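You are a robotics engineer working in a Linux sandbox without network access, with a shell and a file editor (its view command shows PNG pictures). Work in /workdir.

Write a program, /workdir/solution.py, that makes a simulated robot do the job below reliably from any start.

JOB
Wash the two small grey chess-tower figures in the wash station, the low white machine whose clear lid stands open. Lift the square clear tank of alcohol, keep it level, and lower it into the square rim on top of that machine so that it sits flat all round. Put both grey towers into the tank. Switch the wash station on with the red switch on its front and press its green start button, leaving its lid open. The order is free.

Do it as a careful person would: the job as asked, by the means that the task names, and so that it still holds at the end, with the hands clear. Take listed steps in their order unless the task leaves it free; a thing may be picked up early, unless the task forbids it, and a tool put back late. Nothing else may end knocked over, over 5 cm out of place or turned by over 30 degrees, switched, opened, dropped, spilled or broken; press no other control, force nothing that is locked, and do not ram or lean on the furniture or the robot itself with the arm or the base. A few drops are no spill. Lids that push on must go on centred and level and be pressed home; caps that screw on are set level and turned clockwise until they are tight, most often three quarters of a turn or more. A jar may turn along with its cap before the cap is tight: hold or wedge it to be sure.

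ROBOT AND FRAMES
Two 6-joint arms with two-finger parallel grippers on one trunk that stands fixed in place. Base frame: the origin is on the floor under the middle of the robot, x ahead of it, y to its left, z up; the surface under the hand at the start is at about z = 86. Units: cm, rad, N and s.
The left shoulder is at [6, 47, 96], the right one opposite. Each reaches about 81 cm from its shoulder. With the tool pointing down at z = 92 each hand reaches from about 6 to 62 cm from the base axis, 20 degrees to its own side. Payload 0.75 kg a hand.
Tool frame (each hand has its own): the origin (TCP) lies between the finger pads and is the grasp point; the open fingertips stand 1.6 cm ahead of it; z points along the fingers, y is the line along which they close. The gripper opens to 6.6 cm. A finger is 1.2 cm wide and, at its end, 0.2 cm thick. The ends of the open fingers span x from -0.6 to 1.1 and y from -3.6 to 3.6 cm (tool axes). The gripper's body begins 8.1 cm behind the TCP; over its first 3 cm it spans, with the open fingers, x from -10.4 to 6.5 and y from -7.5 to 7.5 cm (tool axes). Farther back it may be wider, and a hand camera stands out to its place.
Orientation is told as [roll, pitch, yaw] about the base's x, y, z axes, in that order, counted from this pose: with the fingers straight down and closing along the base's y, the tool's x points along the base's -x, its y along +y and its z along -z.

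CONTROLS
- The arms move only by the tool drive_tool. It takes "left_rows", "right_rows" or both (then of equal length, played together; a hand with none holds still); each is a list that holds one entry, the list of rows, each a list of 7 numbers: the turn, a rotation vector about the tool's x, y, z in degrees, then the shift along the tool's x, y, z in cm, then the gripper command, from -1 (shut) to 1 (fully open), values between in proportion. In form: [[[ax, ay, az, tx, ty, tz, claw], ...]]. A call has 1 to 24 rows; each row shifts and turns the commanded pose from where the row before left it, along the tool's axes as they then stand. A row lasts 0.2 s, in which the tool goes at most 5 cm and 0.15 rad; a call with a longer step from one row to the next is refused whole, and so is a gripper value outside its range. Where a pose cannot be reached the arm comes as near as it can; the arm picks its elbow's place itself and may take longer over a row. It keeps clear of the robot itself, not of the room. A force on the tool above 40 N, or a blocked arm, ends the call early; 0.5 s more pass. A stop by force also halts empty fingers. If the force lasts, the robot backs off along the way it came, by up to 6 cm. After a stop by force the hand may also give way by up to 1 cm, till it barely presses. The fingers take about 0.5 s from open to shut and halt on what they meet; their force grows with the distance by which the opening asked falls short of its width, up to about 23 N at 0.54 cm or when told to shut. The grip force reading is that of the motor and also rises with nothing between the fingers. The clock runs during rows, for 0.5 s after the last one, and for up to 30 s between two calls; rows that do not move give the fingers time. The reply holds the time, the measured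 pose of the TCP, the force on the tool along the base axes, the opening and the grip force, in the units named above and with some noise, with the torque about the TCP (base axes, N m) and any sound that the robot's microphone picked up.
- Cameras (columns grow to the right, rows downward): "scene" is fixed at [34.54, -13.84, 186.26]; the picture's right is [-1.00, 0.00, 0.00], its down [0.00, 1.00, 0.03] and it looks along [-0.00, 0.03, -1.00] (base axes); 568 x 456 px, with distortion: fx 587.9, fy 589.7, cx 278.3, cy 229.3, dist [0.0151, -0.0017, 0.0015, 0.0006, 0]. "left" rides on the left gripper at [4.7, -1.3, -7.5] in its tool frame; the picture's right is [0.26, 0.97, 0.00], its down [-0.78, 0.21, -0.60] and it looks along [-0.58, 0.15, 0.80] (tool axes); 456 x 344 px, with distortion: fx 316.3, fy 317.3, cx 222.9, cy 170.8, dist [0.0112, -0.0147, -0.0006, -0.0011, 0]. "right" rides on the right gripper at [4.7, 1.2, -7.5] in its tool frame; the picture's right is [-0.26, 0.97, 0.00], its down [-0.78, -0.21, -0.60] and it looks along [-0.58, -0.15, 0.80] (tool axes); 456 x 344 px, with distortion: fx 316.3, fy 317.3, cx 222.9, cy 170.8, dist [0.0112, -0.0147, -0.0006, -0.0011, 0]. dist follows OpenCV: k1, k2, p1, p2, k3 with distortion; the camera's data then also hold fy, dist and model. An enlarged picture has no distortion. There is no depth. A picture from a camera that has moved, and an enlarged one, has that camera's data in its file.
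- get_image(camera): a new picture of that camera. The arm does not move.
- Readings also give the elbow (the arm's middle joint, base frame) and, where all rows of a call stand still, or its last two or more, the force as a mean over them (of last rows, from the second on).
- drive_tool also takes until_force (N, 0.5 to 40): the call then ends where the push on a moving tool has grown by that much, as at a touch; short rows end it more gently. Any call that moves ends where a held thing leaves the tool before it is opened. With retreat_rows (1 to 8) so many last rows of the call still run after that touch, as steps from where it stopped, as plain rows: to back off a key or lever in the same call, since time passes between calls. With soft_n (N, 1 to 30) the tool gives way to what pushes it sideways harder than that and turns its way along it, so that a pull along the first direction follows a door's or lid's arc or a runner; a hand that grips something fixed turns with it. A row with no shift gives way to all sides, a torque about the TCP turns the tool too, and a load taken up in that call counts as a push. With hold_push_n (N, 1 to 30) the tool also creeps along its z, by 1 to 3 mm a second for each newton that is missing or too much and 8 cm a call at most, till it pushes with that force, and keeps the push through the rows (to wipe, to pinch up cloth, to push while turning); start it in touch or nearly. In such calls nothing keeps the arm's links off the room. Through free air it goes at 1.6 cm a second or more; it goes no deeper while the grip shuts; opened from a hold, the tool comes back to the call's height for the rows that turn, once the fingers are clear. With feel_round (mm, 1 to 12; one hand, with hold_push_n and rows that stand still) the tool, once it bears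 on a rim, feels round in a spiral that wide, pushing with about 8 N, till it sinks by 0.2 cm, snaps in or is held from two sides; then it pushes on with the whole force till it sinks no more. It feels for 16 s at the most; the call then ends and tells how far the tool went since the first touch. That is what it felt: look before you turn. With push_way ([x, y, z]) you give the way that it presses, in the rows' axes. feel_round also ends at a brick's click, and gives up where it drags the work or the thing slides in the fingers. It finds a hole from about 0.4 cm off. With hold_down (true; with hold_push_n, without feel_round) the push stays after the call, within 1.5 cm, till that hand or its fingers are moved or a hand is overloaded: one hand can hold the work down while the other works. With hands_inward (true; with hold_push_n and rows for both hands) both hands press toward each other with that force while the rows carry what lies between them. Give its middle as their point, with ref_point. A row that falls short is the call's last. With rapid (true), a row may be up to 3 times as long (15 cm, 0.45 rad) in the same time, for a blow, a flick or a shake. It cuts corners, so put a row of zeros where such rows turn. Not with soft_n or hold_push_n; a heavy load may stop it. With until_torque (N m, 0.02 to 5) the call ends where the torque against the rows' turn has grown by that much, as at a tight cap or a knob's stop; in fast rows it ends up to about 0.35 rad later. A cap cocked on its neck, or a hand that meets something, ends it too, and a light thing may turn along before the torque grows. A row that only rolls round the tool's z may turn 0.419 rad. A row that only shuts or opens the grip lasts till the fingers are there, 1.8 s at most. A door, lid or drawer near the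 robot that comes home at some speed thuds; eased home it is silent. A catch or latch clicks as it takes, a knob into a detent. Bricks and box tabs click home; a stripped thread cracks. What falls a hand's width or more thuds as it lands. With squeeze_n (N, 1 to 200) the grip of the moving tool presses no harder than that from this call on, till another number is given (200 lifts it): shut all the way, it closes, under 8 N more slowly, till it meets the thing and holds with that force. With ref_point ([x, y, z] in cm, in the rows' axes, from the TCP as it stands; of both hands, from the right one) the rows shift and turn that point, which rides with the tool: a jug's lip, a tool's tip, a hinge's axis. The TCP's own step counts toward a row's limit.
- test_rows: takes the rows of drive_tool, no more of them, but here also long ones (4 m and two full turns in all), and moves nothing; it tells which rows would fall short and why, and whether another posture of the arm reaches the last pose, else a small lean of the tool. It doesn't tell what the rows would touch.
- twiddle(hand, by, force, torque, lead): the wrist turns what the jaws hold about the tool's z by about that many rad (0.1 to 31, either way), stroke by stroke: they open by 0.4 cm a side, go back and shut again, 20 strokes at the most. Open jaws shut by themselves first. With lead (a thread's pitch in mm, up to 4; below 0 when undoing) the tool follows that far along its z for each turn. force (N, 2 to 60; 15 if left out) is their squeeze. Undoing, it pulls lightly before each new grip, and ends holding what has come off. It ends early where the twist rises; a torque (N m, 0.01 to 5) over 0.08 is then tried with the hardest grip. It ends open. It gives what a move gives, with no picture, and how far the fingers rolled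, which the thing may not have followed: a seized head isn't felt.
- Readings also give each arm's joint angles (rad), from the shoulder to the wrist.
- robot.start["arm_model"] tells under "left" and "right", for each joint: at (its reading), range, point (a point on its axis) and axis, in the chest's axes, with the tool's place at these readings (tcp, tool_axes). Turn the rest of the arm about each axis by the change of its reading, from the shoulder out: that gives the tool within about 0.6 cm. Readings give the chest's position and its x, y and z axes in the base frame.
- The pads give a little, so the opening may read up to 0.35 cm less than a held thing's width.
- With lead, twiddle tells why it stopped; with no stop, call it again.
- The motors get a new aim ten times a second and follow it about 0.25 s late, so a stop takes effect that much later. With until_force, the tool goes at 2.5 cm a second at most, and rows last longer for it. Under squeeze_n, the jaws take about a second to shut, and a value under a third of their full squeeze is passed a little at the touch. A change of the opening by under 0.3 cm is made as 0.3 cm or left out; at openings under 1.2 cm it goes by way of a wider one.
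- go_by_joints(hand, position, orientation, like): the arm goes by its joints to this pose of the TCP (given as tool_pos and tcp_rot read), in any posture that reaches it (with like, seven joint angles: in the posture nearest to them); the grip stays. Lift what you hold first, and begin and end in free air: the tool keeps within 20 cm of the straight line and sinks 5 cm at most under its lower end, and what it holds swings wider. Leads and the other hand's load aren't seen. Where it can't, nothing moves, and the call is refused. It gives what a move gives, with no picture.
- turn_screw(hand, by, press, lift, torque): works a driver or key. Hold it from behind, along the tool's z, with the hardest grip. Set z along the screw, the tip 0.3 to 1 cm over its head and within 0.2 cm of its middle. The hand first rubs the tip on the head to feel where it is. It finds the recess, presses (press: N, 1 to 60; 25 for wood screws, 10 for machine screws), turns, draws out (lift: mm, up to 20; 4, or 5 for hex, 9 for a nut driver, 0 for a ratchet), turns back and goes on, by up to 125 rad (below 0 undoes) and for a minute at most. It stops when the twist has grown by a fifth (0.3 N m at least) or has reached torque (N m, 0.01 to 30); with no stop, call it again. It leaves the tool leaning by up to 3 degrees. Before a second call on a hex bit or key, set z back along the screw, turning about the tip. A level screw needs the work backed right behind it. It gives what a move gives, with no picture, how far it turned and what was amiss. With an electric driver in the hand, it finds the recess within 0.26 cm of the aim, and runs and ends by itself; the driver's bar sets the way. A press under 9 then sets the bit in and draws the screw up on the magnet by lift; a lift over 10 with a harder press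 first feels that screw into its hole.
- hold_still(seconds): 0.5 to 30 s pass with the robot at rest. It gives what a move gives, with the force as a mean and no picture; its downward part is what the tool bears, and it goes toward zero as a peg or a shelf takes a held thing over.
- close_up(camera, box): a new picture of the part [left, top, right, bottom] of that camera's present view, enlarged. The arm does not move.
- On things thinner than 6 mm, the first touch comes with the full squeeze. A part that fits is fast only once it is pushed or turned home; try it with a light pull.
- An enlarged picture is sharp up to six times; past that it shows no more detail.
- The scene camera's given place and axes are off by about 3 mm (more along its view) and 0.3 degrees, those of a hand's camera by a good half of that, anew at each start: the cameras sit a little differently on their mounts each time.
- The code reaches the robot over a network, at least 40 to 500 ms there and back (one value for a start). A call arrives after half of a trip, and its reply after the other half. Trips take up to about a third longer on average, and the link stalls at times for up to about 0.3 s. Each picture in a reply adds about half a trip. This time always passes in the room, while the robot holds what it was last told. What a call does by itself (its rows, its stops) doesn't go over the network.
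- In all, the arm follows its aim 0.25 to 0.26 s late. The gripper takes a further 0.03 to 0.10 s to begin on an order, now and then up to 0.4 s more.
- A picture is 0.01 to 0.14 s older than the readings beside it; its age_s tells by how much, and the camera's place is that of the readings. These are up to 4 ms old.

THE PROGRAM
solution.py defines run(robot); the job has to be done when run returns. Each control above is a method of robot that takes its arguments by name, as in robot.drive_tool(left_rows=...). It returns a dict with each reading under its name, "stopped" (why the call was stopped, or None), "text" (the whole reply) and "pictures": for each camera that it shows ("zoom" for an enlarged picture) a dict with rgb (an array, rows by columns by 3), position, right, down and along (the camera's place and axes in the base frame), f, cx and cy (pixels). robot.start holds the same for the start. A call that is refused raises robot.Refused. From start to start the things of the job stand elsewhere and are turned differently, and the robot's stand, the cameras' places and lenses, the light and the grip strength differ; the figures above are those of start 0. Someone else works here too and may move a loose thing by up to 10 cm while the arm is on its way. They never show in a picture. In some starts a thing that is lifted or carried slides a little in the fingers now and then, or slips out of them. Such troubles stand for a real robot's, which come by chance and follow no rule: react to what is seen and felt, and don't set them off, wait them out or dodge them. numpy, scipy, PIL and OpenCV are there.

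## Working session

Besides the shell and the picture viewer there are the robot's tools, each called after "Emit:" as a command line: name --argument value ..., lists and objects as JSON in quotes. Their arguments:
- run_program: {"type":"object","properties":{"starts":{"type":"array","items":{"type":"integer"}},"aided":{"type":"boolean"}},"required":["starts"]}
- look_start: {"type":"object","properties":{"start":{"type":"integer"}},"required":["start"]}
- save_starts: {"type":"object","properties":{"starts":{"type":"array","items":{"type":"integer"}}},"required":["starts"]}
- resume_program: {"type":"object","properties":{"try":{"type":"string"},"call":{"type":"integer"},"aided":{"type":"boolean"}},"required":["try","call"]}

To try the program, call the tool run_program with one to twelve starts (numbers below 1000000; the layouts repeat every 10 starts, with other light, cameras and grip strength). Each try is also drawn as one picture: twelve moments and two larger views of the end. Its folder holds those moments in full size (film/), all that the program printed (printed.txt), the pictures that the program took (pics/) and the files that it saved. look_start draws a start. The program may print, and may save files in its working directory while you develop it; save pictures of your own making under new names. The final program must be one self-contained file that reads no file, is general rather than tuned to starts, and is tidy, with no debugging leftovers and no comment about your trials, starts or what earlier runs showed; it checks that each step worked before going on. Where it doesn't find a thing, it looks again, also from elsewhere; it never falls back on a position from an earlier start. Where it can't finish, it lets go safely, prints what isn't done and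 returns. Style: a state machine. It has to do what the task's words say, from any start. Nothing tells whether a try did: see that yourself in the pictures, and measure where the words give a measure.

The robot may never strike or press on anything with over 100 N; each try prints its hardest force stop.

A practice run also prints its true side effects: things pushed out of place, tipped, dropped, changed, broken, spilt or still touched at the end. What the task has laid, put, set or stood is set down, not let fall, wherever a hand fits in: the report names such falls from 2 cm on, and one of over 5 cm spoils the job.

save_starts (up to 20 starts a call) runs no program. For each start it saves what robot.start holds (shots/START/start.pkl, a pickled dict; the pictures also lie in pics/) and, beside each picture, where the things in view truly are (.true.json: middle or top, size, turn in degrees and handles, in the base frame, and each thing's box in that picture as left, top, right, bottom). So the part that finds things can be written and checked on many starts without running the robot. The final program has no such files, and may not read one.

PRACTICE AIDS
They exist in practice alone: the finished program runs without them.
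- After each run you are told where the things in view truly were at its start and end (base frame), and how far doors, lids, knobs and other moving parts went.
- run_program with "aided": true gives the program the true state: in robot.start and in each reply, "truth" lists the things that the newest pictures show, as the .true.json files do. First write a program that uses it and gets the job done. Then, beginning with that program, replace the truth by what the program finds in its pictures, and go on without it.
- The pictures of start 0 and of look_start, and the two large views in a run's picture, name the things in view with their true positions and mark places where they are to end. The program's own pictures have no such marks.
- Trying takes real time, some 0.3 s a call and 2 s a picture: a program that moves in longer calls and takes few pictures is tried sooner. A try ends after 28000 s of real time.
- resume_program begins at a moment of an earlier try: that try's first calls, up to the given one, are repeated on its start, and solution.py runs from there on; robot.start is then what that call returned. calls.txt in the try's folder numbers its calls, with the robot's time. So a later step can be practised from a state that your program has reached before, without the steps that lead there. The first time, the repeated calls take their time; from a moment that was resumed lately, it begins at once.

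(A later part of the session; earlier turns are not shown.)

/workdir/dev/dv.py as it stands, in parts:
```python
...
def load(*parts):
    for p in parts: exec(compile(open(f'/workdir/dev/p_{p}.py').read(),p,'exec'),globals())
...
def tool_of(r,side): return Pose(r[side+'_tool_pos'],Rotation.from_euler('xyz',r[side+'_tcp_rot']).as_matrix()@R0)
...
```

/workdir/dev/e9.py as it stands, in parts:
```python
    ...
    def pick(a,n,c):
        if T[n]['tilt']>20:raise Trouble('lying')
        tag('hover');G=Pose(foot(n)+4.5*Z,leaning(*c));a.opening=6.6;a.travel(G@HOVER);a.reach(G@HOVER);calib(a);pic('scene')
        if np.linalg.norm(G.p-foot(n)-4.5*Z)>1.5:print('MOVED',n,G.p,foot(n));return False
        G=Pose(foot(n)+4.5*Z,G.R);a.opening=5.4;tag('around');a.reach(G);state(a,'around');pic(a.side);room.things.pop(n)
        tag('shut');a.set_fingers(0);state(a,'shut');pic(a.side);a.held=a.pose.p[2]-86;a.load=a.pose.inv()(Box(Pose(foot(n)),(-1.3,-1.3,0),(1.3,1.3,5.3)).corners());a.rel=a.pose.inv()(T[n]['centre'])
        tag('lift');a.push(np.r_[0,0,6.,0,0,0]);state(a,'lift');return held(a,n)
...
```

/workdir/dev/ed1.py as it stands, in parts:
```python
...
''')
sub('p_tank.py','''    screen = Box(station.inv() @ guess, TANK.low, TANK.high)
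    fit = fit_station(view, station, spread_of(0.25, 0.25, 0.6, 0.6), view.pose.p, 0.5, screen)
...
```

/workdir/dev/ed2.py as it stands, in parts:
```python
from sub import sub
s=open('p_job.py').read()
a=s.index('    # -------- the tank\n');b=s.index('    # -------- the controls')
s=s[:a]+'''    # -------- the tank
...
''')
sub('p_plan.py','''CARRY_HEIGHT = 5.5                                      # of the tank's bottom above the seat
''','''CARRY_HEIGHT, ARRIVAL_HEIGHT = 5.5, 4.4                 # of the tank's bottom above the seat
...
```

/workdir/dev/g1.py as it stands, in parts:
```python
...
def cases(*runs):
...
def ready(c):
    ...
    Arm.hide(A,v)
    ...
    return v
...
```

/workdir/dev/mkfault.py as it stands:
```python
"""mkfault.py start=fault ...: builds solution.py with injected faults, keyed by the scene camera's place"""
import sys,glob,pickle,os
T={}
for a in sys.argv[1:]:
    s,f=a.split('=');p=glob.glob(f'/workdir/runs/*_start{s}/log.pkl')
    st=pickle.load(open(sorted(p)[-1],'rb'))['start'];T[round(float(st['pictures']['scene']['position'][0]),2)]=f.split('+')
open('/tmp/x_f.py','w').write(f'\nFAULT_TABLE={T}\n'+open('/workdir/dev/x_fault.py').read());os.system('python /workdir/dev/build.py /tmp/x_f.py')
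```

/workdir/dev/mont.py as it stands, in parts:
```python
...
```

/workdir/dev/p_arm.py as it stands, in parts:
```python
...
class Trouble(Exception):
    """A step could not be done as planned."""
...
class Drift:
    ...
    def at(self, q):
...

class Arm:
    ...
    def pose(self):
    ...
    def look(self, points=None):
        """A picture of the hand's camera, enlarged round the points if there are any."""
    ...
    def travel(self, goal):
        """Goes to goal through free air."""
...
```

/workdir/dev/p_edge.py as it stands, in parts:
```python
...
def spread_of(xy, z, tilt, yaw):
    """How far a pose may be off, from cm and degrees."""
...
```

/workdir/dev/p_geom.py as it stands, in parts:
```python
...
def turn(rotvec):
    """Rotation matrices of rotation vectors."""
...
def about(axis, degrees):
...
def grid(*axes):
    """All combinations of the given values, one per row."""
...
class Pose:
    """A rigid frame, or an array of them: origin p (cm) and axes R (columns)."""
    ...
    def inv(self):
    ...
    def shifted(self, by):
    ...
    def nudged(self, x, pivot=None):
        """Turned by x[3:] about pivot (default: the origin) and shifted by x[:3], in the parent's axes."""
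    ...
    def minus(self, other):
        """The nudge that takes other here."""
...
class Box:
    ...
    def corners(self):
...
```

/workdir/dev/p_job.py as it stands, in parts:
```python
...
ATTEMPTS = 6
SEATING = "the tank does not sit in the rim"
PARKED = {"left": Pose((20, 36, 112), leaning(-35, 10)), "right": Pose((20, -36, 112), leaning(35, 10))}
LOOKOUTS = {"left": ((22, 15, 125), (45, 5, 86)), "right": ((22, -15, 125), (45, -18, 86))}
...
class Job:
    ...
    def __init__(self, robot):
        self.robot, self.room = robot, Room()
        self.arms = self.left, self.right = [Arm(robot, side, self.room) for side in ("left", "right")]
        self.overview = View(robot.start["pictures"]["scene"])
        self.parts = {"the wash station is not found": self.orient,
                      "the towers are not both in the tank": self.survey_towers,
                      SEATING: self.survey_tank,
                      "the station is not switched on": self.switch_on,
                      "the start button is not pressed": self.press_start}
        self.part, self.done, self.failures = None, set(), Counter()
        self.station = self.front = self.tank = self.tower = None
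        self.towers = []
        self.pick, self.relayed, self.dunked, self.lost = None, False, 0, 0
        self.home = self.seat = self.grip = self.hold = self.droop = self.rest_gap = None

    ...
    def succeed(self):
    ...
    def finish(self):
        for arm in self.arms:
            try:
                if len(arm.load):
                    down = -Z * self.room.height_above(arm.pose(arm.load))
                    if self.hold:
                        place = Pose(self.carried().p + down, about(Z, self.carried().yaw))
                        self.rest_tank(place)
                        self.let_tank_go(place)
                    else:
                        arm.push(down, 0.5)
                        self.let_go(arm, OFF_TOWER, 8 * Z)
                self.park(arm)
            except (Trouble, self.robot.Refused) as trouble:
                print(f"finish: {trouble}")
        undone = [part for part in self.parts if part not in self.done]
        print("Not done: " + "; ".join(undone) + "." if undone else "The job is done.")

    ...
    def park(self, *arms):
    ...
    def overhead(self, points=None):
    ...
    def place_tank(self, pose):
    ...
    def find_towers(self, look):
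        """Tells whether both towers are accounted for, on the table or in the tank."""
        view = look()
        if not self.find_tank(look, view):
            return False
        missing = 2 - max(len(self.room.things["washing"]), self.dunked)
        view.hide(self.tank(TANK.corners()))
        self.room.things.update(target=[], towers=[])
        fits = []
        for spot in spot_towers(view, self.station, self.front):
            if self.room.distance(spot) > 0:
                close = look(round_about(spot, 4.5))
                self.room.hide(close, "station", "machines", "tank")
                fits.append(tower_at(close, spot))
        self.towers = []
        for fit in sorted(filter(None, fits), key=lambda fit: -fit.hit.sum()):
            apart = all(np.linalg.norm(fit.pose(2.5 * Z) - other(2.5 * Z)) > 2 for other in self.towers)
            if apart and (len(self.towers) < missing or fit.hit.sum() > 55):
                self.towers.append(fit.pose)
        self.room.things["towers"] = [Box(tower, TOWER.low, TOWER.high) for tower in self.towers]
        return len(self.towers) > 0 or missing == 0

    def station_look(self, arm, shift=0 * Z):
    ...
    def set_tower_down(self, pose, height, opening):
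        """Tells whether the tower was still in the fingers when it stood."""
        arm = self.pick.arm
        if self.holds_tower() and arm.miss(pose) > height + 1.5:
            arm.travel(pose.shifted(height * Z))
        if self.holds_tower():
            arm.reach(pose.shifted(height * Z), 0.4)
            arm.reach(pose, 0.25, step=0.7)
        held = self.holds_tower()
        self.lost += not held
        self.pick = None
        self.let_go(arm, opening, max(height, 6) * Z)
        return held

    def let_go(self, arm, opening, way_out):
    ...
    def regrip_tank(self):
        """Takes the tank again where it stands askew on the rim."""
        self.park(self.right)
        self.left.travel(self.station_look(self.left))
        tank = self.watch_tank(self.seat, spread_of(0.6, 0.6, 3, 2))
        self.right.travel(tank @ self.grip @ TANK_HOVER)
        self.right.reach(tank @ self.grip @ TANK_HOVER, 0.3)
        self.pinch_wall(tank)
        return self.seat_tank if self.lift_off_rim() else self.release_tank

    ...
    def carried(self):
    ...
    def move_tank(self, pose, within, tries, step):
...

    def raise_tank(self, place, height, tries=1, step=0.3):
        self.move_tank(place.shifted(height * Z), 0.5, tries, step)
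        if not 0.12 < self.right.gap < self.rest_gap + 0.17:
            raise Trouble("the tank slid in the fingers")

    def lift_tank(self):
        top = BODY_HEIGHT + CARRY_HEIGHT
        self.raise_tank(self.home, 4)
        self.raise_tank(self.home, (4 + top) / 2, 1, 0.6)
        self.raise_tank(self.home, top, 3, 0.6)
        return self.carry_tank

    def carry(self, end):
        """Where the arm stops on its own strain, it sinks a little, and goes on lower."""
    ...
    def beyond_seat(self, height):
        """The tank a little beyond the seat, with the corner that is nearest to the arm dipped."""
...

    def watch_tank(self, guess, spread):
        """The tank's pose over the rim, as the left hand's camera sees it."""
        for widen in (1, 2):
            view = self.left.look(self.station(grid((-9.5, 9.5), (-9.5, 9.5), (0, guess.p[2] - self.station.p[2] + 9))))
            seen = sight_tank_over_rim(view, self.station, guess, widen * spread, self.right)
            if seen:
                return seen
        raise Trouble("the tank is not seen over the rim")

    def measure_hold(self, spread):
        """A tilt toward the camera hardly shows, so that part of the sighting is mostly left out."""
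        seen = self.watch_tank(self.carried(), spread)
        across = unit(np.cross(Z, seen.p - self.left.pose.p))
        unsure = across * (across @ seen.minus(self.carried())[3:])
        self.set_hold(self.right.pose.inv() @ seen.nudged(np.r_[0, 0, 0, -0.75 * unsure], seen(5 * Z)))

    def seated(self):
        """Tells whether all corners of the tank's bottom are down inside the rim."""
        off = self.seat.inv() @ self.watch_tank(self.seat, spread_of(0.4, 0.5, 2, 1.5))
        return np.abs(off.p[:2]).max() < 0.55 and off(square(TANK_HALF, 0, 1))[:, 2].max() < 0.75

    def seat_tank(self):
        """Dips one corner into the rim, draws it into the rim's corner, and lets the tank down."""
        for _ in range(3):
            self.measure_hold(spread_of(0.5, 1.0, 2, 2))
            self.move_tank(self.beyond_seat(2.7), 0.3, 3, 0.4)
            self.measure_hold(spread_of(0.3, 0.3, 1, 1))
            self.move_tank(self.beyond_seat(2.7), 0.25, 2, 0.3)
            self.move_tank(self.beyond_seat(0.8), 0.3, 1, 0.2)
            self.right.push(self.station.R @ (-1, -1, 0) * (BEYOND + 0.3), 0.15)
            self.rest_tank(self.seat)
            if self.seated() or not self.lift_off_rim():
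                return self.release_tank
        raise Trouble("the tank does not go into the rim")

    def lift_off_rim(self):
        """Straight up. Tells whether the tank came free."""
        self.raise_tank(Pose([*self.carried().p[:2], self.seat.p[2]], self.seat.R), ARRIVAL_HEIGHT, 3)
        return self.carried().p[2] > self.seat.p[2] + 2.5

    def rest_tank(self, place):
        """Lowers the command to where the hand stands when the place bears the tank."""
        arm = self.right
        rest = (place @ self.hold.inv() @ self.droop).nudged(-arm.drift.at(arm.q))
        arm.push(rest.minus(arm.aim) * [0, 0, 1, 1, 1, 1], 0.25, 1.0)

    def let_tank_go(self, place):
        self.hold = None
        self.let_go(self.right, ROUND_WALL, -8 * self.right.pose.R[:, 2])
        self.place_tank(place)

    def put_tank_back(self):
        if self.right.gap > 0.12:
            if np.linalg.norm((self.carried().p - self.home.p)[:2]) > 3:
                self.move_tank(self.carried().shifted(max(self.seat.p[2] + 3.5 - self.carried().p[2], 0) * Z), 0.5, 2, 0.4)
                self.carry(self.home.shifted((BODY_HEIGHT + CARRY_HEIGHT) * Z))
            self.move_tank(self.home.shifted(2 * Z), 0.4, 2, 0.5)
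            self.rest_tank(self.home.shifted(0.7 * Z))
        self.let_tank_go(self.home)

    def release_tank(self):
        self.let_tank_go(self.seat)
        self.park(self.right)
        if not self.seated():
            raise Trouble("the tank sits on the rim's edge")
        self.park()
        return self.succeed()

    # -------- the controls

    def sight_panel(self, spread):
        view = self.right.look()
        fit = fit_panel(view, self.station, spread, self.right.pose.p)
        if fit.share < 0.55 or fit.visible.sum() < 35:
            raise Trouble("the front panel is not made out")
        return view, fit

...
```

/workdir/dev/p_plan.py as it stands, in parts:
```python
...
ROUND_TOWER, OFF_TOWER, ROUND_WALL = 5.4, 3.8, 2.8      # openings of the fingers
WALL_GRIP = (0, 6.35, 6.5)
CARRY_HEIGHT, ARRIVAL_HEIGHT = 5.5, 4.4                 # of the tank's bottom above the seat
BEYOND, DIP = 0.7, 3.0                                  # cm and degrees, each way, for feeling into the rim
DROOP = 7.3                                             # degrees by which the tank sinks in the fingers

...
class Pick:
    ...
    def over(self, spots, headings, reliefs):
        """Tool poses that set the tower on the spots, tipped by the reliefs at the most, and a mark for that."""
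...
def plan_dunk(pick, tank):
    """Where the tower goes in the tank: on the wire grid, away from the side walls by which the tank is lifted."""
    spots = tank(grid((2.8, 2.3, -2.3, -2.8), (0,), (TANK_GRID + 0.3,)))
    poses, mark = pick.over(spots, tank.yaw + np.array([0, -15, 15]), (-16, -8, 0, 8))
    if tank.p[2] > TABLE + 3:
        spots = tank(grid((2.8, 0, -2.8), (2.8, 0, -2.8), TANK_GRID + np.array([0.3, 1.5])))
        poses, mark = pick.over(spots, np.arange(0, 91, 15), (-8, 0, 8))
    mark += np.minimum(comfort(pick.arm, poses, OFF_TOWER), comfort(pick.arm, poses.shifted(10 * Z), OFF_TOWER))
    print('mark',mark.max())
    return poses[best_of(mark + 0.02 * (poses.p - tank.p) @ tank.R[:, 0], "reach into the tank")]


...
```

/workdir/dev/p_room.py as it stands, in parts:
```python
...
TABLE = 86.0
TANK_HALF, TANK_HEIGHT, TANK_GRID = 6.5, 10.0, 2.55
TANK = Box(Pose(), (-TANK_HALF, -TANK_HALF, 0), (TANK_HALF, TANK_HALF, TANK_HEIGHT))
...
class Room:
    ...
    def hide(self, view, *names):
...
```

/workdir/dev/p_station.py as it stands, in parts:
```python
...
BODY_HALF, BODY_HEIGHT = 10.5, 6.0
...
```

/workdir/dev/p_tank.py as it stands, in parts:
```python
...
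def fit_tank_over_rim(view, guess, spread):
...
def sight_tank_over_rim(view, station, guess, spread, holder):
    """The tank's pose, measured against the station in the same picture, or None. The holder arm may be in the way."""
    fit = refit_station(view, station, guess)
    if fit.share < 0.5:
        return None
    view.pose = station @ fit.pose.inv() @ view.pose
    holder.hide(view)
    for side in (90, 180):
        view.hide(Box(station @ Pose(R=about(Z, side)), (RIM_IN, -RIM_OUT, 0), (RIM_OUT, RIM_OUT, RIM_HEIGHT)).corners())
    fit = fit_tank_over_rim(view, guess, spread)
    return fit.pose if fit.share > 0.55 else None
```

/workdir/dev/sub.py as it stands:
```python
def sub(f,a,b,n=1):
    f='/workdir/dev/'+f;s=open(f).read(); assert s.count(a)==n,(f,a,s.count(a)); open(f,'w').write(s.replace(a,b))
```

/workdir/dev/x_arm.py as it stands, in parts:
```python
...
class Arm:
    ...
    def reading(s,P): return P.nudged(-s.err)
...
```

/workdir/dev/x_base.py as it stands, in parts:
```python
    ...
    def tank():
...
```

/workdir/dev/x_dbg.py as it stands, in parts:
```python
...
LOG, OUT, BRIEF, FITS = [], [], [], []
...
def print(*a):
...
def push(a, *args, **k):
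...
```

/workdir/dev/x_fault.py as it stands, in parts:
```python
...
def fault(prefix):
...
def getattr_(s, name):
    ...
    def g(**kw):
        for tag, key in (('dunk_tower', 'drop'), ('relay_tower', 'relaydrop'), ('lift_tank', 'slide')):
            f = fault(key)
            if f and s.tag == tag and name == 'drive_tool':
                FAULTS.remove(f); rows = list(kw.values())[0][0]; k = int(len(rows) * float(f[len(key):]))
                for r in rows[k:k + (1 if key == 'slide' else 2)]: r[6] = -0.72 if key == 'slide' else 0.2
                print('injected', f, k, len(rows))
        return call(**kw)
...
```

```bash
cd /workdir/dev; cat dv.py | head -40; cat > i1.py <<'E'
from dv import *
import glob,os
for d in sorted(glob.glob('/workdir/runs/01[6-9]_*')+glob.glob('/workdir/runs/020_*')+glob.glob('/workdir/runs/008_*')):
    try:L=pickle.load(open(d+'/log.pkl','rb'))['LOG']
    except Exception as e: continue
    rest=None;out=[]
    for e in L:
        if e['call']!='drive_tool':continue
        g=e['last']['right_finger_gap']
        if e['tag']=='grip_tank':rest=g;f=e['last']['right_grip_force']
        if e['tag'] in('lift_tank','carry_tank'):out.append(round(g-rest,2))
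    print(os.path.basename(d),rest,f if rest else 0,out)
E
python i1.py
```

```text
import sys,pickle,json,glob,time
sys.path.insert(0,'/workdir/dev')
from mont import mont
def load(*parts):
    for p in parts: exec(compile(open(f'/workdir/dev/p_{p}.py').read(),p,'exec'),globals())
import os;load(*[p for p in 'head geom edge station arm room scene tank panel plan'.split() if os.path.exists(f'/workdir/dev/p_{p}.py')])
np.set_printoptions(precision=2,suppress=True,linewidth=200)
R0=np.diag([-1.,1.,-1.])
def tool_of(r,side): return Pose(r[side+'_tool_pos'],Rotation.from_euler('xyz',r[side+'_tcp_rot']).as_matrix()@R0)
def show(view,fits,s=1.5,txt=''):
    im=cv2.resize(np.uint8(view.rgb[:,:,::-1]*np.where(view.free,1,.6)[...,None]),None,fx=s,fy=s,interpolation=cv2.INTER_CUBIC)
    for f in fits:
        px=np.vstack([view.project(g.frame(f.pose)(g.found.points))+(0 if g.view is view else 1e4) for g in f.sights])
        for u,h,v in zip(px,f.hit,f.visible):
            if v:cv2.circle(im,tuple(np.int32(((u+.5)*s-.5)*16)),16,(0,200,0) if h else (0,0,255),-1,cv2.LINE_AA,4)
    cv2.putText(im,txt,(3,im.shape[0]-6),0,.5,(0,255,255),1)
    return im
def openmask(v,side):
    for poly in ([(0,165),(122,114),(145,145),(100,344),(0,344)],[(318,64),(456,70),(456,344),(450,344),(318,106)]):
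        P=np.array(poly)
        if side=='left':P=np.stack([446-P[:,0],P[:,1]],1);P[P[:,0]==446,0]=456
        cv2.fillPoly(v.free,[np.int32(P)],0)
ST={0:(51,-8),1:(51,-8),2:(51,-8),4:(51,-8),7:(51,-8),3:(46,-3),5:(46,-8),8:(46,-8),6:(56,-13),9:(51,-13)}
TW={0:[(32.7,16),(37.3,6.9)],1:[(34.6,5.7),(48.7,15.4)],2:[(35.9,-6.7),(37,14.6)],3:[(30.2,4.6),(41.9,11.9)],4:[(31.9,-3.3),(51.8,8.5)],5:[(32.1,10.8),(50.3,10.4)],6:[(42.4,5.2),(56.3,3.9)],7:[(32,-4.5),(36,14.8)],8:[(28.2,15),(56.3,11.5)],9:[(44.7,10.4),(51.5,2.5)]}
def shot(i): return pickle.load(open(f'/workdir/shots/{i}/start.pkl','rb'))
def bgr(v,s=1,gain=1): return cv2.resize(np.uint8(np.clip(v.rgb[:,:,::-1]*gain,0,255)),None,fx=s,fy=s,interpolation=cv2.INTER_CUBIC)
def line(im,v,a,b,s=1,col=(0,255,0)):
    u=v.project(np.linspace(a,b,8));cv2.polylines(im,[np.int32(((u+.5)*s-.5)*16)],False,col,1,cv2.LINE_AA,4)
def dot(im,v,p,s=1,col=(0,255,0),r=1.2):
    for u in v.project(np.reshape(p,(-1,3))):cv2.circle(im,tuple(np.int32(((u+.5)*s-.5)*16).tolist()),int(r*16),col,-1,cv2.LINE_AA,4)
def wire(im,v,box,s=1,col=(0,255,0)):
    c=box.corners()
    for i in range(8):
        for k in(1,2,4):
            if not i&k:line(im,v,c[i],c[i|k],s,col)
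def logof(run): return pickle.load(open(glob.glob(f'/workdir/runs/{run}*/log.pkl')[0],'rb'))['LOG']
def pics(L,tags=None,cam=None):
    return [l for l in L if l['r'].get('pictures') and (tags is None or l['tag'] in tags) and (cam is None or l['kw'].get('camera') in cam)]
def view_of(l): return View(list(l['r']['pictures'].values())[0])
def sheet(P,cols=4,w=456,gain=1.2):
008_start4 None 0 []
016_start3 0.29 33.0 [0.09, 0.09, 0.09, 0.09, 0.09]
016_start6 0.3 30.0 [0.12, 0.12, 0.12, 0.12, 0.12, 0.1, 0.1, 0.1, 0.1, 0.1]
017_start0 0.29 23.8 [0.12, 0.12, 0.12, 0.12, 0.12]
017_start1 0.29 33.2 [0.09, 0.09, 0.09, 0.09, 0.09]
017_start6 0.28 30.0 [0.12, 0.12, 0.12, 0.12, 0.12]
018_start2 0.29 32.8 [0.09, 0.09, 0.09, 0.09, 0.09]
018_start4 0.3 28.2 [0.09, 0.09, 0.09, 0.09, 0.09]
018_start5 0.28 33.0 [0.11, 0.11, 0.11, 0.11, 0.11]
018_start7 0.29 31.9 [0.09, 0.09, 0.09, 0.11, 0.11]
018_start8 0.29 28.4 [0.09, 0.09, 0.09, 0.09, 0.09]
018_start9 0.29 32.9 [0.09, 0.09, 0.09, 0.09, 0.09]
019_start13 0.29 32.6 [0.08, 0.08, 0.08, 0.08, 0.08]
019_start14 0.3 21.2 [0.1, 0.1, 0.1, 0.1, 0.1]
019_start16 0.29 27.6 [0.09, 0.09, 0.09, 0.09, 0.09]
019_start18 0.29 26.4 [0.1, 0.1, 0.1, 0.1, 0.1]
019_start20 0.29 21.2 [0.11, 0.11, 0.11, 0.13, 0.13]
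019_start21 0.27 29.8 [0.1, 0.1, 0.1, 0.1, 0.1]
019_start25 0.27 33.0 [0.11, 0.11, 0.11, 0.11, 0.11]
019_start27 0.29 33.4 [0.09, 0.09, 0.09, 0.09, 0.09]
020_start13 0.29 33.3 [0.08, 0.08, 0.08, 0.13, 0.08]
020_start14 0.3 20.9 [0.1, 0.1, 0.1, 0.1, 0.1]
020_start20 0.29 21.4 [0.13, 0.68, 0.11, 0.11, 0.11, 0.11, 0.11]
020_start27 0.29 33.3 [0.09, 0.09, 0.09, 0.09, 0.09]
```

```bash
cd /workdir/dev; cat > i2.py <<'E'
from dv import *
import glob,os
for d in sorted(glob.glob('/workdir/runs/01[7-9]_*'))[::2]:
    D=pickle.load(open(d+'/log.pkl','rb'));L=D['LOG']
    cmd=tool_of(D['start'],'right');out=[];pics=0
    for e in L:
        if e['call']=='drive_tool' and 'right_rows' in e['kw']:
            for r in e['kw']['right_rows'][0]: cmd=cmd@Pose(r[3:6],turn(np.radians(r[:3])))
            rd=tool_of(e['r'],'right')
            if e['r']['stopped'] or 'out of reach' in e['r']['text']:cmd=rd
            if e['tag']=='seat_tank' and pics in(1,2):
                x=cmd.minus(rd);out=np.r_[x[:3],np.degrees(x[3:]),np.degrees(rd.R.T@x[3:])].round(1) if pics==1 else out
        if e['tag']=='seat_tank' and e['kw'].get('camera')=='left':pics+=1
    print(os.path.basename(d),out)
E
python i2.py
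```

```text
017_start0 [ 0.2  0.2  1.4  1.4 -2.6  1.1  1.5 -1.7 -2.2]
017_start6 [ 0.4  0.5  2.2  1.7 -3.4  1.   2.  -2.3 -2.5]
018_start4 [ 0.4  0.4  1.7  1.8 -3.1  0.9  2.2 -2.2 -2.1]
018_start7 [ 0.3  0.6  1.8  1.3 -2.8  0.7  2.1 -1.6 -1.8]
018_start9 [ 0.7  0.2  1.7  1.7 -2.9  0.3  2.7 -1.8 -0.9]
019_start14 [ 0.4  0.7  1.9  1.9 -2.7  1.3  1.7 -2.2 -2.2]
019_start18 [ 0.6  0.6  1.6  2.1 -2.7  0.7  2.1 -2.3 -1.4]
019_start21 [ 0.3  0.5  2.   1.7 -3.   0.8  2.1 -2.  -2. ]
019_start27 [ 0.1  0.4  2.   1.7 -3.1  1.1  2.1 -2.  -2.3]
```

```bash
cd /workdir/dev; cat > ed3.py <<'E'
from sub import sub
sub('p_plan.py','''    if tank.p[2] > TABLE + 3:
        spots = tank(grid((2.8, 0, -2.8), (2.8, 0, -2.8), TANK_GRID + np.array([0.3, 1.5])))
        poses, mark = pick.over(spots, np.arange(0, 91, 15), (-8, 0, 8))
''','')
sub('p_plan.py',"    print('mark',mark.max())\n",'')
sub('p_plan.py','''CARRY_HEIGHT, ARRIVAL_HEIGHT = 5.5, 4.4                 # of the tank's bottom above the seat
''','''CARRY_HEIGHT, ARRIVAL_HEIGHT, HOVER_HEIGHT = 5.5, 4.4, 2.7      # of the tank's bottom above the seat
''')
sub('p_plan.py','''DROOP = 7.3 ''','''SAG = 2.7                                               # cm by which the arm gives under the tank
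DROOP = 7.3 ''')
J='p_job.py'
sub(J,'''SEATING = "the tank does not sit in the rim"
''','''LOADING, SEATING = "the towers are not both in the tank", "the tank does not sit in the rim"
''')
sub(J,'''"the towers are not both in the tank": self.survey_towers''','''LOADING: self.survey_towers''')
sub(J,"self.droop = self.rest_gap = None","self.droop = self.sag = self.rest_gap = None")
sub(J,'''                        place = Pose(self.carried().p + down, about(Z, self.carried().yaw))
                        self.rest_tank(place)
                        self.let_tank_go(place)
''','''                        place = Pose(self.carried().p + down, about(Z, self.carried().yaw))
                        self.feel_tank_down(place)
                        self.let_tank_go(place)
''')
sub(J,'''        missing = 2 - max(len(self.room.things["washing"]), self.dunked)
        view.hide(self.tank(TANK.corners()))
''','''        missing = 2 - max(len(self.room.things["washing"]), self.dunked)
        return self.find_loose_towers(look, view, missing) or missing == 0

    def find_loose_towers(self, look, view, missing):
        """Those on the table. Beyond the number that are missing, only the plainest count."""
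        view.hide(self.tank(TANK.corners()))
''')
sub(J,"        return len(self.towers) > 0 or missing == 0\n","        return len(self.towers) > 0\n")
sub(J,"        self.lost += not held\n","        self.lost += not held and np.linalg.norm((arm.pose.p - self.tank.p)[:2]) < 12\n")
sub(J,'''        tank = self.watch_tank(self.seat, spread_of(0.6, 0.6, 3, 2))
''','''        tank = self.watch_loose_tank()
''')
sub(J,'''    def raise_tank(self, place, height, tries=1, step=0.3):
        self.move_tank(place.shifted(height * Z), 0.5, tries, step)
        if not 0.12 < self.right.gap < self.rest_gap + 0.17:
            raise Trouble("the tank slid in the fingers")

    def lift_tank(self):
        top = BODY_HEIGHT + CARRY_HEIGHT
        self.raise_tank(self.home, 4)
        self.raise_tank(self.home, (4 + top) / 2, 1, 0.6)
        self.raise_tank(self.home, top, 3, 0.6)
        return self.carry_tank
''','''    def holds_tank(self):
        """A tank that has slid down pries the fingers farther apart."""
        return 0.12 < self.right.gap < self.rest_gap + 0.155 + 0.02 * self.failures[SEATING]

    def lift_tank(self):
        for height, tries in zip(np.linspace(4, BODY_HEIGHT + CARRY_HEIGHT, 4), (1, 1, 1, 3)):
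            self.move_tank(self.home.shifted(height * Z), 0.5, tries, 0.4)
            if not self.holds_tank():
                raise Trouble("the tank slid in the fingers")
        return self.carry_tank
''')
a=open(J).read();i=a.index('    def watch_tank(');j=a.index('    def measure_hold(')
sub(J,a[i:j],'''    def watch_tank(self, guess, spread):
        """The tank's pose over the rim, as the left hand's camera sees it from one place or another."""
        around = self.station(grid((-9.5, 9.5), (-9.5, 9.5), (0, guess.p[2] - self.station.p[2] + 9)))
        for shift in (None, 2 * Z - 2 * X, 0 * Z):
            if shift is not None:
                self.left.travel(self.station_look(self.left, shift))
            seen = sight_tank_over_rim(self.left.look(around), self.station, guess, spread, self.right)
            if seen:
                return seen
        raise Trouble("the tank is not seen over the rim")

    def watch_loose_tank(self):
        return self.watch_tank(self.seat, spread_of(0.5, 0.6, 2.5, 2))

''')
sub(J,"self.watch_tank(self.seat, spread_of(0.4, 0.5, 2, 1.5))","self.watch_loose_tank()")
a=open(J).read();i=a.index('    def seat_tank(');j=a.index('    # -------- the controls')
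sub(J,a[i:j],'''    def seat_tank(self):
        """Dips one corner into the rim, draws it into the rim's corner, and lets the tank down."""
        arm = self.right
        for _ in range(3):
            self.measure_hold(spread_of(0.5, 1.0, 2, 2))
            self.move_tank(self.beyond_seat(HOVER_HEIGHT), 0.3, 3, 0.4)
            self.measure_hold(spread_of(0.3, 0.3, 1, 1))
            self.move_tank(self.beyond_seat(HOVER_HEIGHT), 0.25, 2, 0.3)
            self.sag = np.r_[SAG * Z, arm.aim.minus(arm.reading)[3:]]
            self.move_tank(self.beyond_seat(0.8), 0.3, 1, 0.2)
            arm.push(self.station.R @ (-1, -1, 0) * (BEYOND + 0.3), 0.15)
            self.move_upright(self.seat, 0, self.droop)
            if self.seated() or not self.lift_off_rim():
                return self.release_tank
        raise Trouble("the tank does not go into the rim")

    def move_upright(self, place, lead, droop=Pose()):
        """One move, to the height and the tilt of the place. The arm is too near its stretch here to overshoot."""
        arm = self.right
        aim = (place @ self.hold.inv() @ droop).nudged(lead - arm.drift.at(arm.q))
        return arm.push(aim.minus(arm.aim) * [0, 0, 1, 1, 1, 1], 0.25, 1.0)

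    def lift_off_rim(self):
        """Tells whether the tank came free; if not, it is let down again."""
        if self.move_upright(self.beyond_seat(HOVER_HEIGHT), self.sag) and self.holds_tank():
            return True
        self.feel_tank_down(self.seat)
        return False

    def feel_tank_down(self, place):
        """Lowers the tank, however it hangs, till the arm no longer sags, and unwinds the hand as the load goes."""
        arm = self.right
        rest = (place @ self.hold.inv() @ self.droop).nudged(-arm.drift.at(arm.q))
        borne = 0
        while borne < 1:
            borne = 1 if arm.aim.p[2] < rest.p[2] else np.clip(1 + (arm.reading.p[2] - arm.aim.p[2]) / 1.2, 0, 1)
            if not arm.push(np.r_[-0.7 * Z * (borne < 1), borne * rest.minus(arm.aim)[3:]], 0.35, 1.5):
                break

    def let_tank_go(self, place):
        self.hold = None
        self.let_go(self.right, ROUND_WALL, -8 * self.right.pose.R[:, 2])
        self.place_tank(place)

    def put_tank_back(self):
        if self.right.gap > 0.12:
            if np.linalg.norm((self.carried().p - self.home.p)[:2]) > 3:
                self.move_tank(self.carried().shifted(max(self.seat.p[2] + 3.5 - self.carried().p[2], 0) * Z), 0.5, 2, 0.4)
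                self.carry(self.home.shifted((BODY_HEIGHT + CARRY_HEIGHT) * Z))
            self.move_tank(self.home.shifted(3.5 * Z), 0.4, 1, 0.5)
            self.feel_tank_down(self.home)
        self.let_tank_go(self.home)

    def release_tank(self):
        self.let_tank_go(self.seat)
        self.park(self.right)
        if not self.seated():
            raise Trouble("the tank sits on the rim's edge")
        self.park()
        if self.lost and self.tower_left_behind():
            self.done.discard(LOADING)
            self.failures[LOADING] = ATTEMPTS
        return self.succeed()

    def tower_left_behind(self):
        """One that fell beside the tank may have been hidden by it."""
        view = self.overhead()
        self.room.hide(view, "station", "machines")
        return self.find_loose_towers(self.overhead, view, 0)

''')
sub(J,"self.move_upright(self.seat, 0, self.droop)","self.move_upright(self.seat, np.zeros(6), self.droop)")
sub('p_tank.py','''    fit = fit_tank_over_rim(view, guess, spread)
    return fit.pose if fit.share > 0.55 else None
''','''    fit = fit_tank_over_rim(view, guess, spread)
    if fit.share < 0.72:
        others = [fit_tank_over_rim(view, guess.shifted(by), 1.5 * spread) for by in grid(*[(-2.2, 0, 2.2)] * 2, (0.5,))]
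        fit = max([fit] + others, key=lambda other: other.share + 0.1 * (other is fit))
    return fit.pose if fit.share > 0.6 else None
''')
E
python ed3.py; cat g1.py | head -40
```

```text
from dv import *
import dv
def cases(*runs):
    for run in runs:
      for f in sorted(glob.glob(f'/workdir/runs/{run}*/log.pkl')):
        D=pickle.load(open(f,'rb'));L=D['LOG'];T={};ch=Chain(D['start'],'right')
        for i,l in enumerate(L):
            T.update({t['name']:t for t in l['r'].get('truth',[])})
            if 'left_rows' in l['kw']:lr=tool_of(l['r'],'left')
            if 'meta' not in l:continue
            m=l['meta'];P=lambda k:Pose(*m[k]);v=view_of(l);lp=P('left');v.pose=lp@lr.inv()@v.pose;hide_fingers(v,lp,6.6)
            S=P('station');t=T['wash tank'];st=T['wash station'];S1=Pose([*st['centre'][:2],92],about(Z,st['yaw']+90))
            mid=S(S1.inv()(np.array(t['centre'])))
            yield dict(name=f.split('/')[-2][:3]+'_'+f.split('/')[-2][9:]+':%d'%l['n'],v=v,top=view_of(L[i+1]),S=S,G=P('guess'),spread=m['spread'],seat=P('seat'),mid=mid,tilt=t['tilt'],yaw=t['yaw']+S.yaw-S1.yaw,t=t,right=P('right'),last=l['last'],ch=ch)
def ready(c):
    v=c['v'];f=refit_station(v,c['S'],c['G']);v.pose=c['S']@f.pose.inv()@v.pose
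    class A:pose=c['right'];chain=c['ch'];q=np.array(c['last']['right_joint angles'])[JOINTS];gap=c['last']['right_finger_gap']
    Arm.hide(A,v)
    for side in(90,180):v.hide(Box(c['S']@Pose(R=about(Z,side)),(RIM_IN,-RIM_OUT,0),(RIM_OUT,RIM_OUT,RIM_HEIGHT)).corners())
    return v
RT=about(Z,45)  # columns: radial, tangential
def err(c,K):
    lean=np.degrees(K.R[:2,2]@RT[:2,:2])
    return '%s lean %s %.1f yaw %4.1f'%(np.array2string((K(5*Z)-c['mid'])@RT,precision=2,floatmode='fixed',sign=' '),np.array2string(lean,precision=1,floatmode='fixed',sign=' '),K.tilt,wrapped(K.yaw-c['yaw'],90))
if __name__=='__main__':
  ims=[]
  for k,c in enumerate(cases(*sys.argv[1:])):
    v=ready(c);f=fit_tank_over_rim(v,c['G'],c['spread'])
    if k==0:print(c['t']);B=block_diag(RT,RT);print(np.sqrt(np.diag(B.T@f.doubt@B))*[1,1,1,57,57,57])
    print(c['name'],'z%.1f'%(c['mid'][2]-97),'T',c['tilt'],*(['| prior',err(c,c['G'])] if 0 else []),'| fit %.2f'%f.share,err(c,f.pose))
```

```bash
cd /workdir/dev; cat > i3.py <<'E'
from g1 import *
sh=[]
for c in cases(*sys.argv[1:]):
    v=ready(c);f=fit_tank_over_rim(v,c['G'],c['spread']);sh.append(f.share)
    if f.share<.8:
        O=[fit_tank_over_rim(v,c['G'].shifted(by),1.5*c['spread']) for by in grid(*[(-2.2,0,2.2)]*2,(.5,))]
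        print(c['name'],'%.2f'%f.share,(f.pose(5*Z)-c['mid']).round(1),'|',*['%.2f:%.1f'%(o.share,np.linalg.norm(o.pose(5*Z)-c['mid'])) for o in sorted(O,key=lambda o:-o.share)[:6]])
print(len(sh),np.percentile(sh,[0,5,10,25,50]))
E
time python i3.py 017 018 019 020
```

```text
017_0:113 0.74 [ 0.1 -0.1  0. ] | 0.74:0.2 0.74:0.2 0.74:0.2 0.73:0.2 0.73:0.2 0.73:0.2
017_0:116 0.64 [ 0.1 -0.2 -0. ] | 0.74:0.2 0.68:0.1 0.63:0.2 0.63:0.3 0.62:0.3 0.56:1.3
017_1:90 0.59 [-0.   0.1  0.3] | 0.69:0.3 0.67:0.3 0.66:0.2 0.65:0.1 0.59:0.3 0.58:0.3
017_6:117 0.70 [0.  0.1 0.2] | 0.78:0.2 0.77:0.1 0.77:0.2 0.75:0.2 0.73:0.1 0.72:0.2
017_6:120 0.80 [ 0.2 -0.2  0. ] | 0.86:0.2 0.82:0.3 0.82:0.2 0.81:0.3 0.81:0.3 0.80:0.4
018_2:117 0.76 [ 0.1 -0.  -0.1] | 0.75:0.1 0.74:0.1 0.74:0.1 0.74:0.1 0.73:0.1 0.73:0.1
018_4:81 0.74 [0.  0.  0.1] | 0.77:0.1 0.77:0.1 0.76:0.1 0.76:0.1 0.74:0.1 0.70:0.1
018_5:110 0.74 [-0.1  0.1  0.3] | 0.75:0.4 0.75:0.4 0.74:0.4 0.74:0.4 0.74:0.4 0.74:0.4
018_9:125 0.74 [0.  0.  0.1] | 0.80:0.1 0.80:0.1 0.80:0.1 0.79:0.1 0.79:0.1 0.79:0.1
019_13:86 0.67 [0.  0.  0.2] | 0.79:0.2 0.71:0.1 0.71:0.1 0.71:0.1 0.70:0.1 0.70:0.1
019_14:96 0.74 [-0.1  0.1 -0. ] | 0.76:0.1 0.75:0.1 0.75:0.1 0.75:0.1 0.74:0.1 0.74:0.1
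019_16:102 0.72 [ 0.  -0.   0.2] | 0.74:0.2 0.73:0.1 0.73:0.1 0.72:0.2 0.72:0.2 0.71:0.2
019_18:111 0.68 [-0.   0.1  0.4] | 0.69:0.4 0.69:0.4 0.69:0.4 0.68:0.4 0.68:0.4 0.68:0.4
019_18:114 0.72 [-0.   0.   0.2] | 0.75:0.1 0.73:0.2 0.73:0.2 0.73:0.2 0.72:0.2 0.70:1.6
019_20:107 0.68 [-0.1 -0.   0.4] | 0.67:0.2 0.67:0.2 0.66:0.3 0.66:0.4 0.65:0.2 0.65:0.2
019_21:98 0.73 [ 0.  -0.3  0. ] | 0.77:0.2 0.76:0.1 0.75:0.3 0.74:0.2 0.74:0.3 0.73:0.3
019_21:101 0.75 [ 0.  -0.   0.1] | 0.75:0.2 0.74:0.1 0.73:0.2 0.73:0.1 0.72:0.1 0.64:2.3
019_25:112 0.77 [ 0.1 -0.  -0.1] | 0.79:0.1 0.78:0.1 0.78:0.1 0.77:0.1 0.77:0.1 0.76:0.1
019_27:89 0.66 [-0.1  0.1  0.2] | 0.69:0.2 0.69:0.2 0.68:0.2 0.68:0.2 0.68:0.2 0.67:0.2
020_13:147 0.57 [ 1.2 -1.8 -0.5] | 0.88:0.1 0.87:0.2 0.86:0.1 0.83:0.1 0.83:0.1 0.61:1.9
020_13:162 0.63 [ 1.4 -1.9 -0.9] | 0.76:0.1 0.75:0.1 0.73:0.1 0.64:2.5 0.59:5.3 0.57:5.1
020_13:167 0.55 [ 1.3 -2.3 -0.5] | 0.86:0.2 0.81:0.2 0.81:0.2 0.80:0.2 0.80:0.2 0.79:0.2
020_13:184 0.67 [ 1.2 -2.1 -0.7] | 0.79:0.3 0.79:0.3 0.78:0.3 0.77:0.3 0.69:0.9 0.66:1.5
020_14:113 0.73 [ 0.2 -0.3 -0.1] | 0.73:0.7 0.73:0.3 0.72:0.3 0.72:0.4 0.71:0.4 0.71:0.3
020_14:116 0.68 [ 0.1 -0.1 -0.2] | 0.73:0.1 0.72:0.2 0.71:0.2 0.70:0.2 0.67:0.3 0.62:0.9
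020_20:158 0.71 [-0.   0.   0.2] | 0.72:0.2 0.71:0.2 0.71:0.2 0.71:0.2 0.71:0.2 0.70:0.2
020_20:161 0.71 [-0.   0.   0.3] | 0.74:0.1 0.73:0.2 0.72:0.1 0.71:0.1 0.71:0.2 0.70:0.1
020_27:121 0.69 [-0.2  0.1  0.6] | 0.70:0.6 0.69:0.6 0.69:0.6 0.69:0.6 0.66:0.4 0.58:4.9
020_27:124 0.76 [ 0.   0.  -0.2] | 0.75:0.3 0.74:0.4 0.74:0.4 0.73:0.5 0.71:0.5 0.59:1.2
95 [0.55 0.65 0.68 0.75 0.93]
real	3m41.211s
user	3m39.860s
sys	0m0.814s
```

```bash
cd /workdir/dev; python - <<'E'
from sub import sub
sub('p_tank.py','if fit.share < 0.72:','if fit.share < 0.75:')
sub('p_tank.py','fit.share > 0.6 else None','fit.share > 0.55 else None')
E
sed -i "s/for r in rows\[k:k + (1 if key == 'slide' else 2)\]/for r in rows[k:k + (1 if key == 'slide' else 2)]/" x_fault.py
python - <<'E'
from sub import sub
# slide fault on the second lift call; liftdrop = tower slips in the first lift
sub('x_fault.py',"(('dunk_tower', 'drop'), ('relay_tower', 'relaydrop'), ('lift_tank', 'slide')):\n            f = fault(key)\n            if f and s.tag == tag and name == 'drive_tool':",
"(('dunk_tower', 'drop'), ('relay_tower', 'relaydrop'), ('lift_tank', 'slide'), ('fetch_tower', 'liftdrop')):\n            f = fault(key)\n            if f and s.tag == tag and name == 'drive_tool' and (key != 'slide' or LOG[-1]['tag'] == tag) and (key != 'liftdrop' or list(kw.values())[0][0][0][6] == -1 and len(list(kw.values())[0][0]) > 4):")
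E
python mkfault.py 13=off+liftdrop0.7 14=offrelease+slide0.4 20=slide0.6+off
```

```text
1881 lines
```

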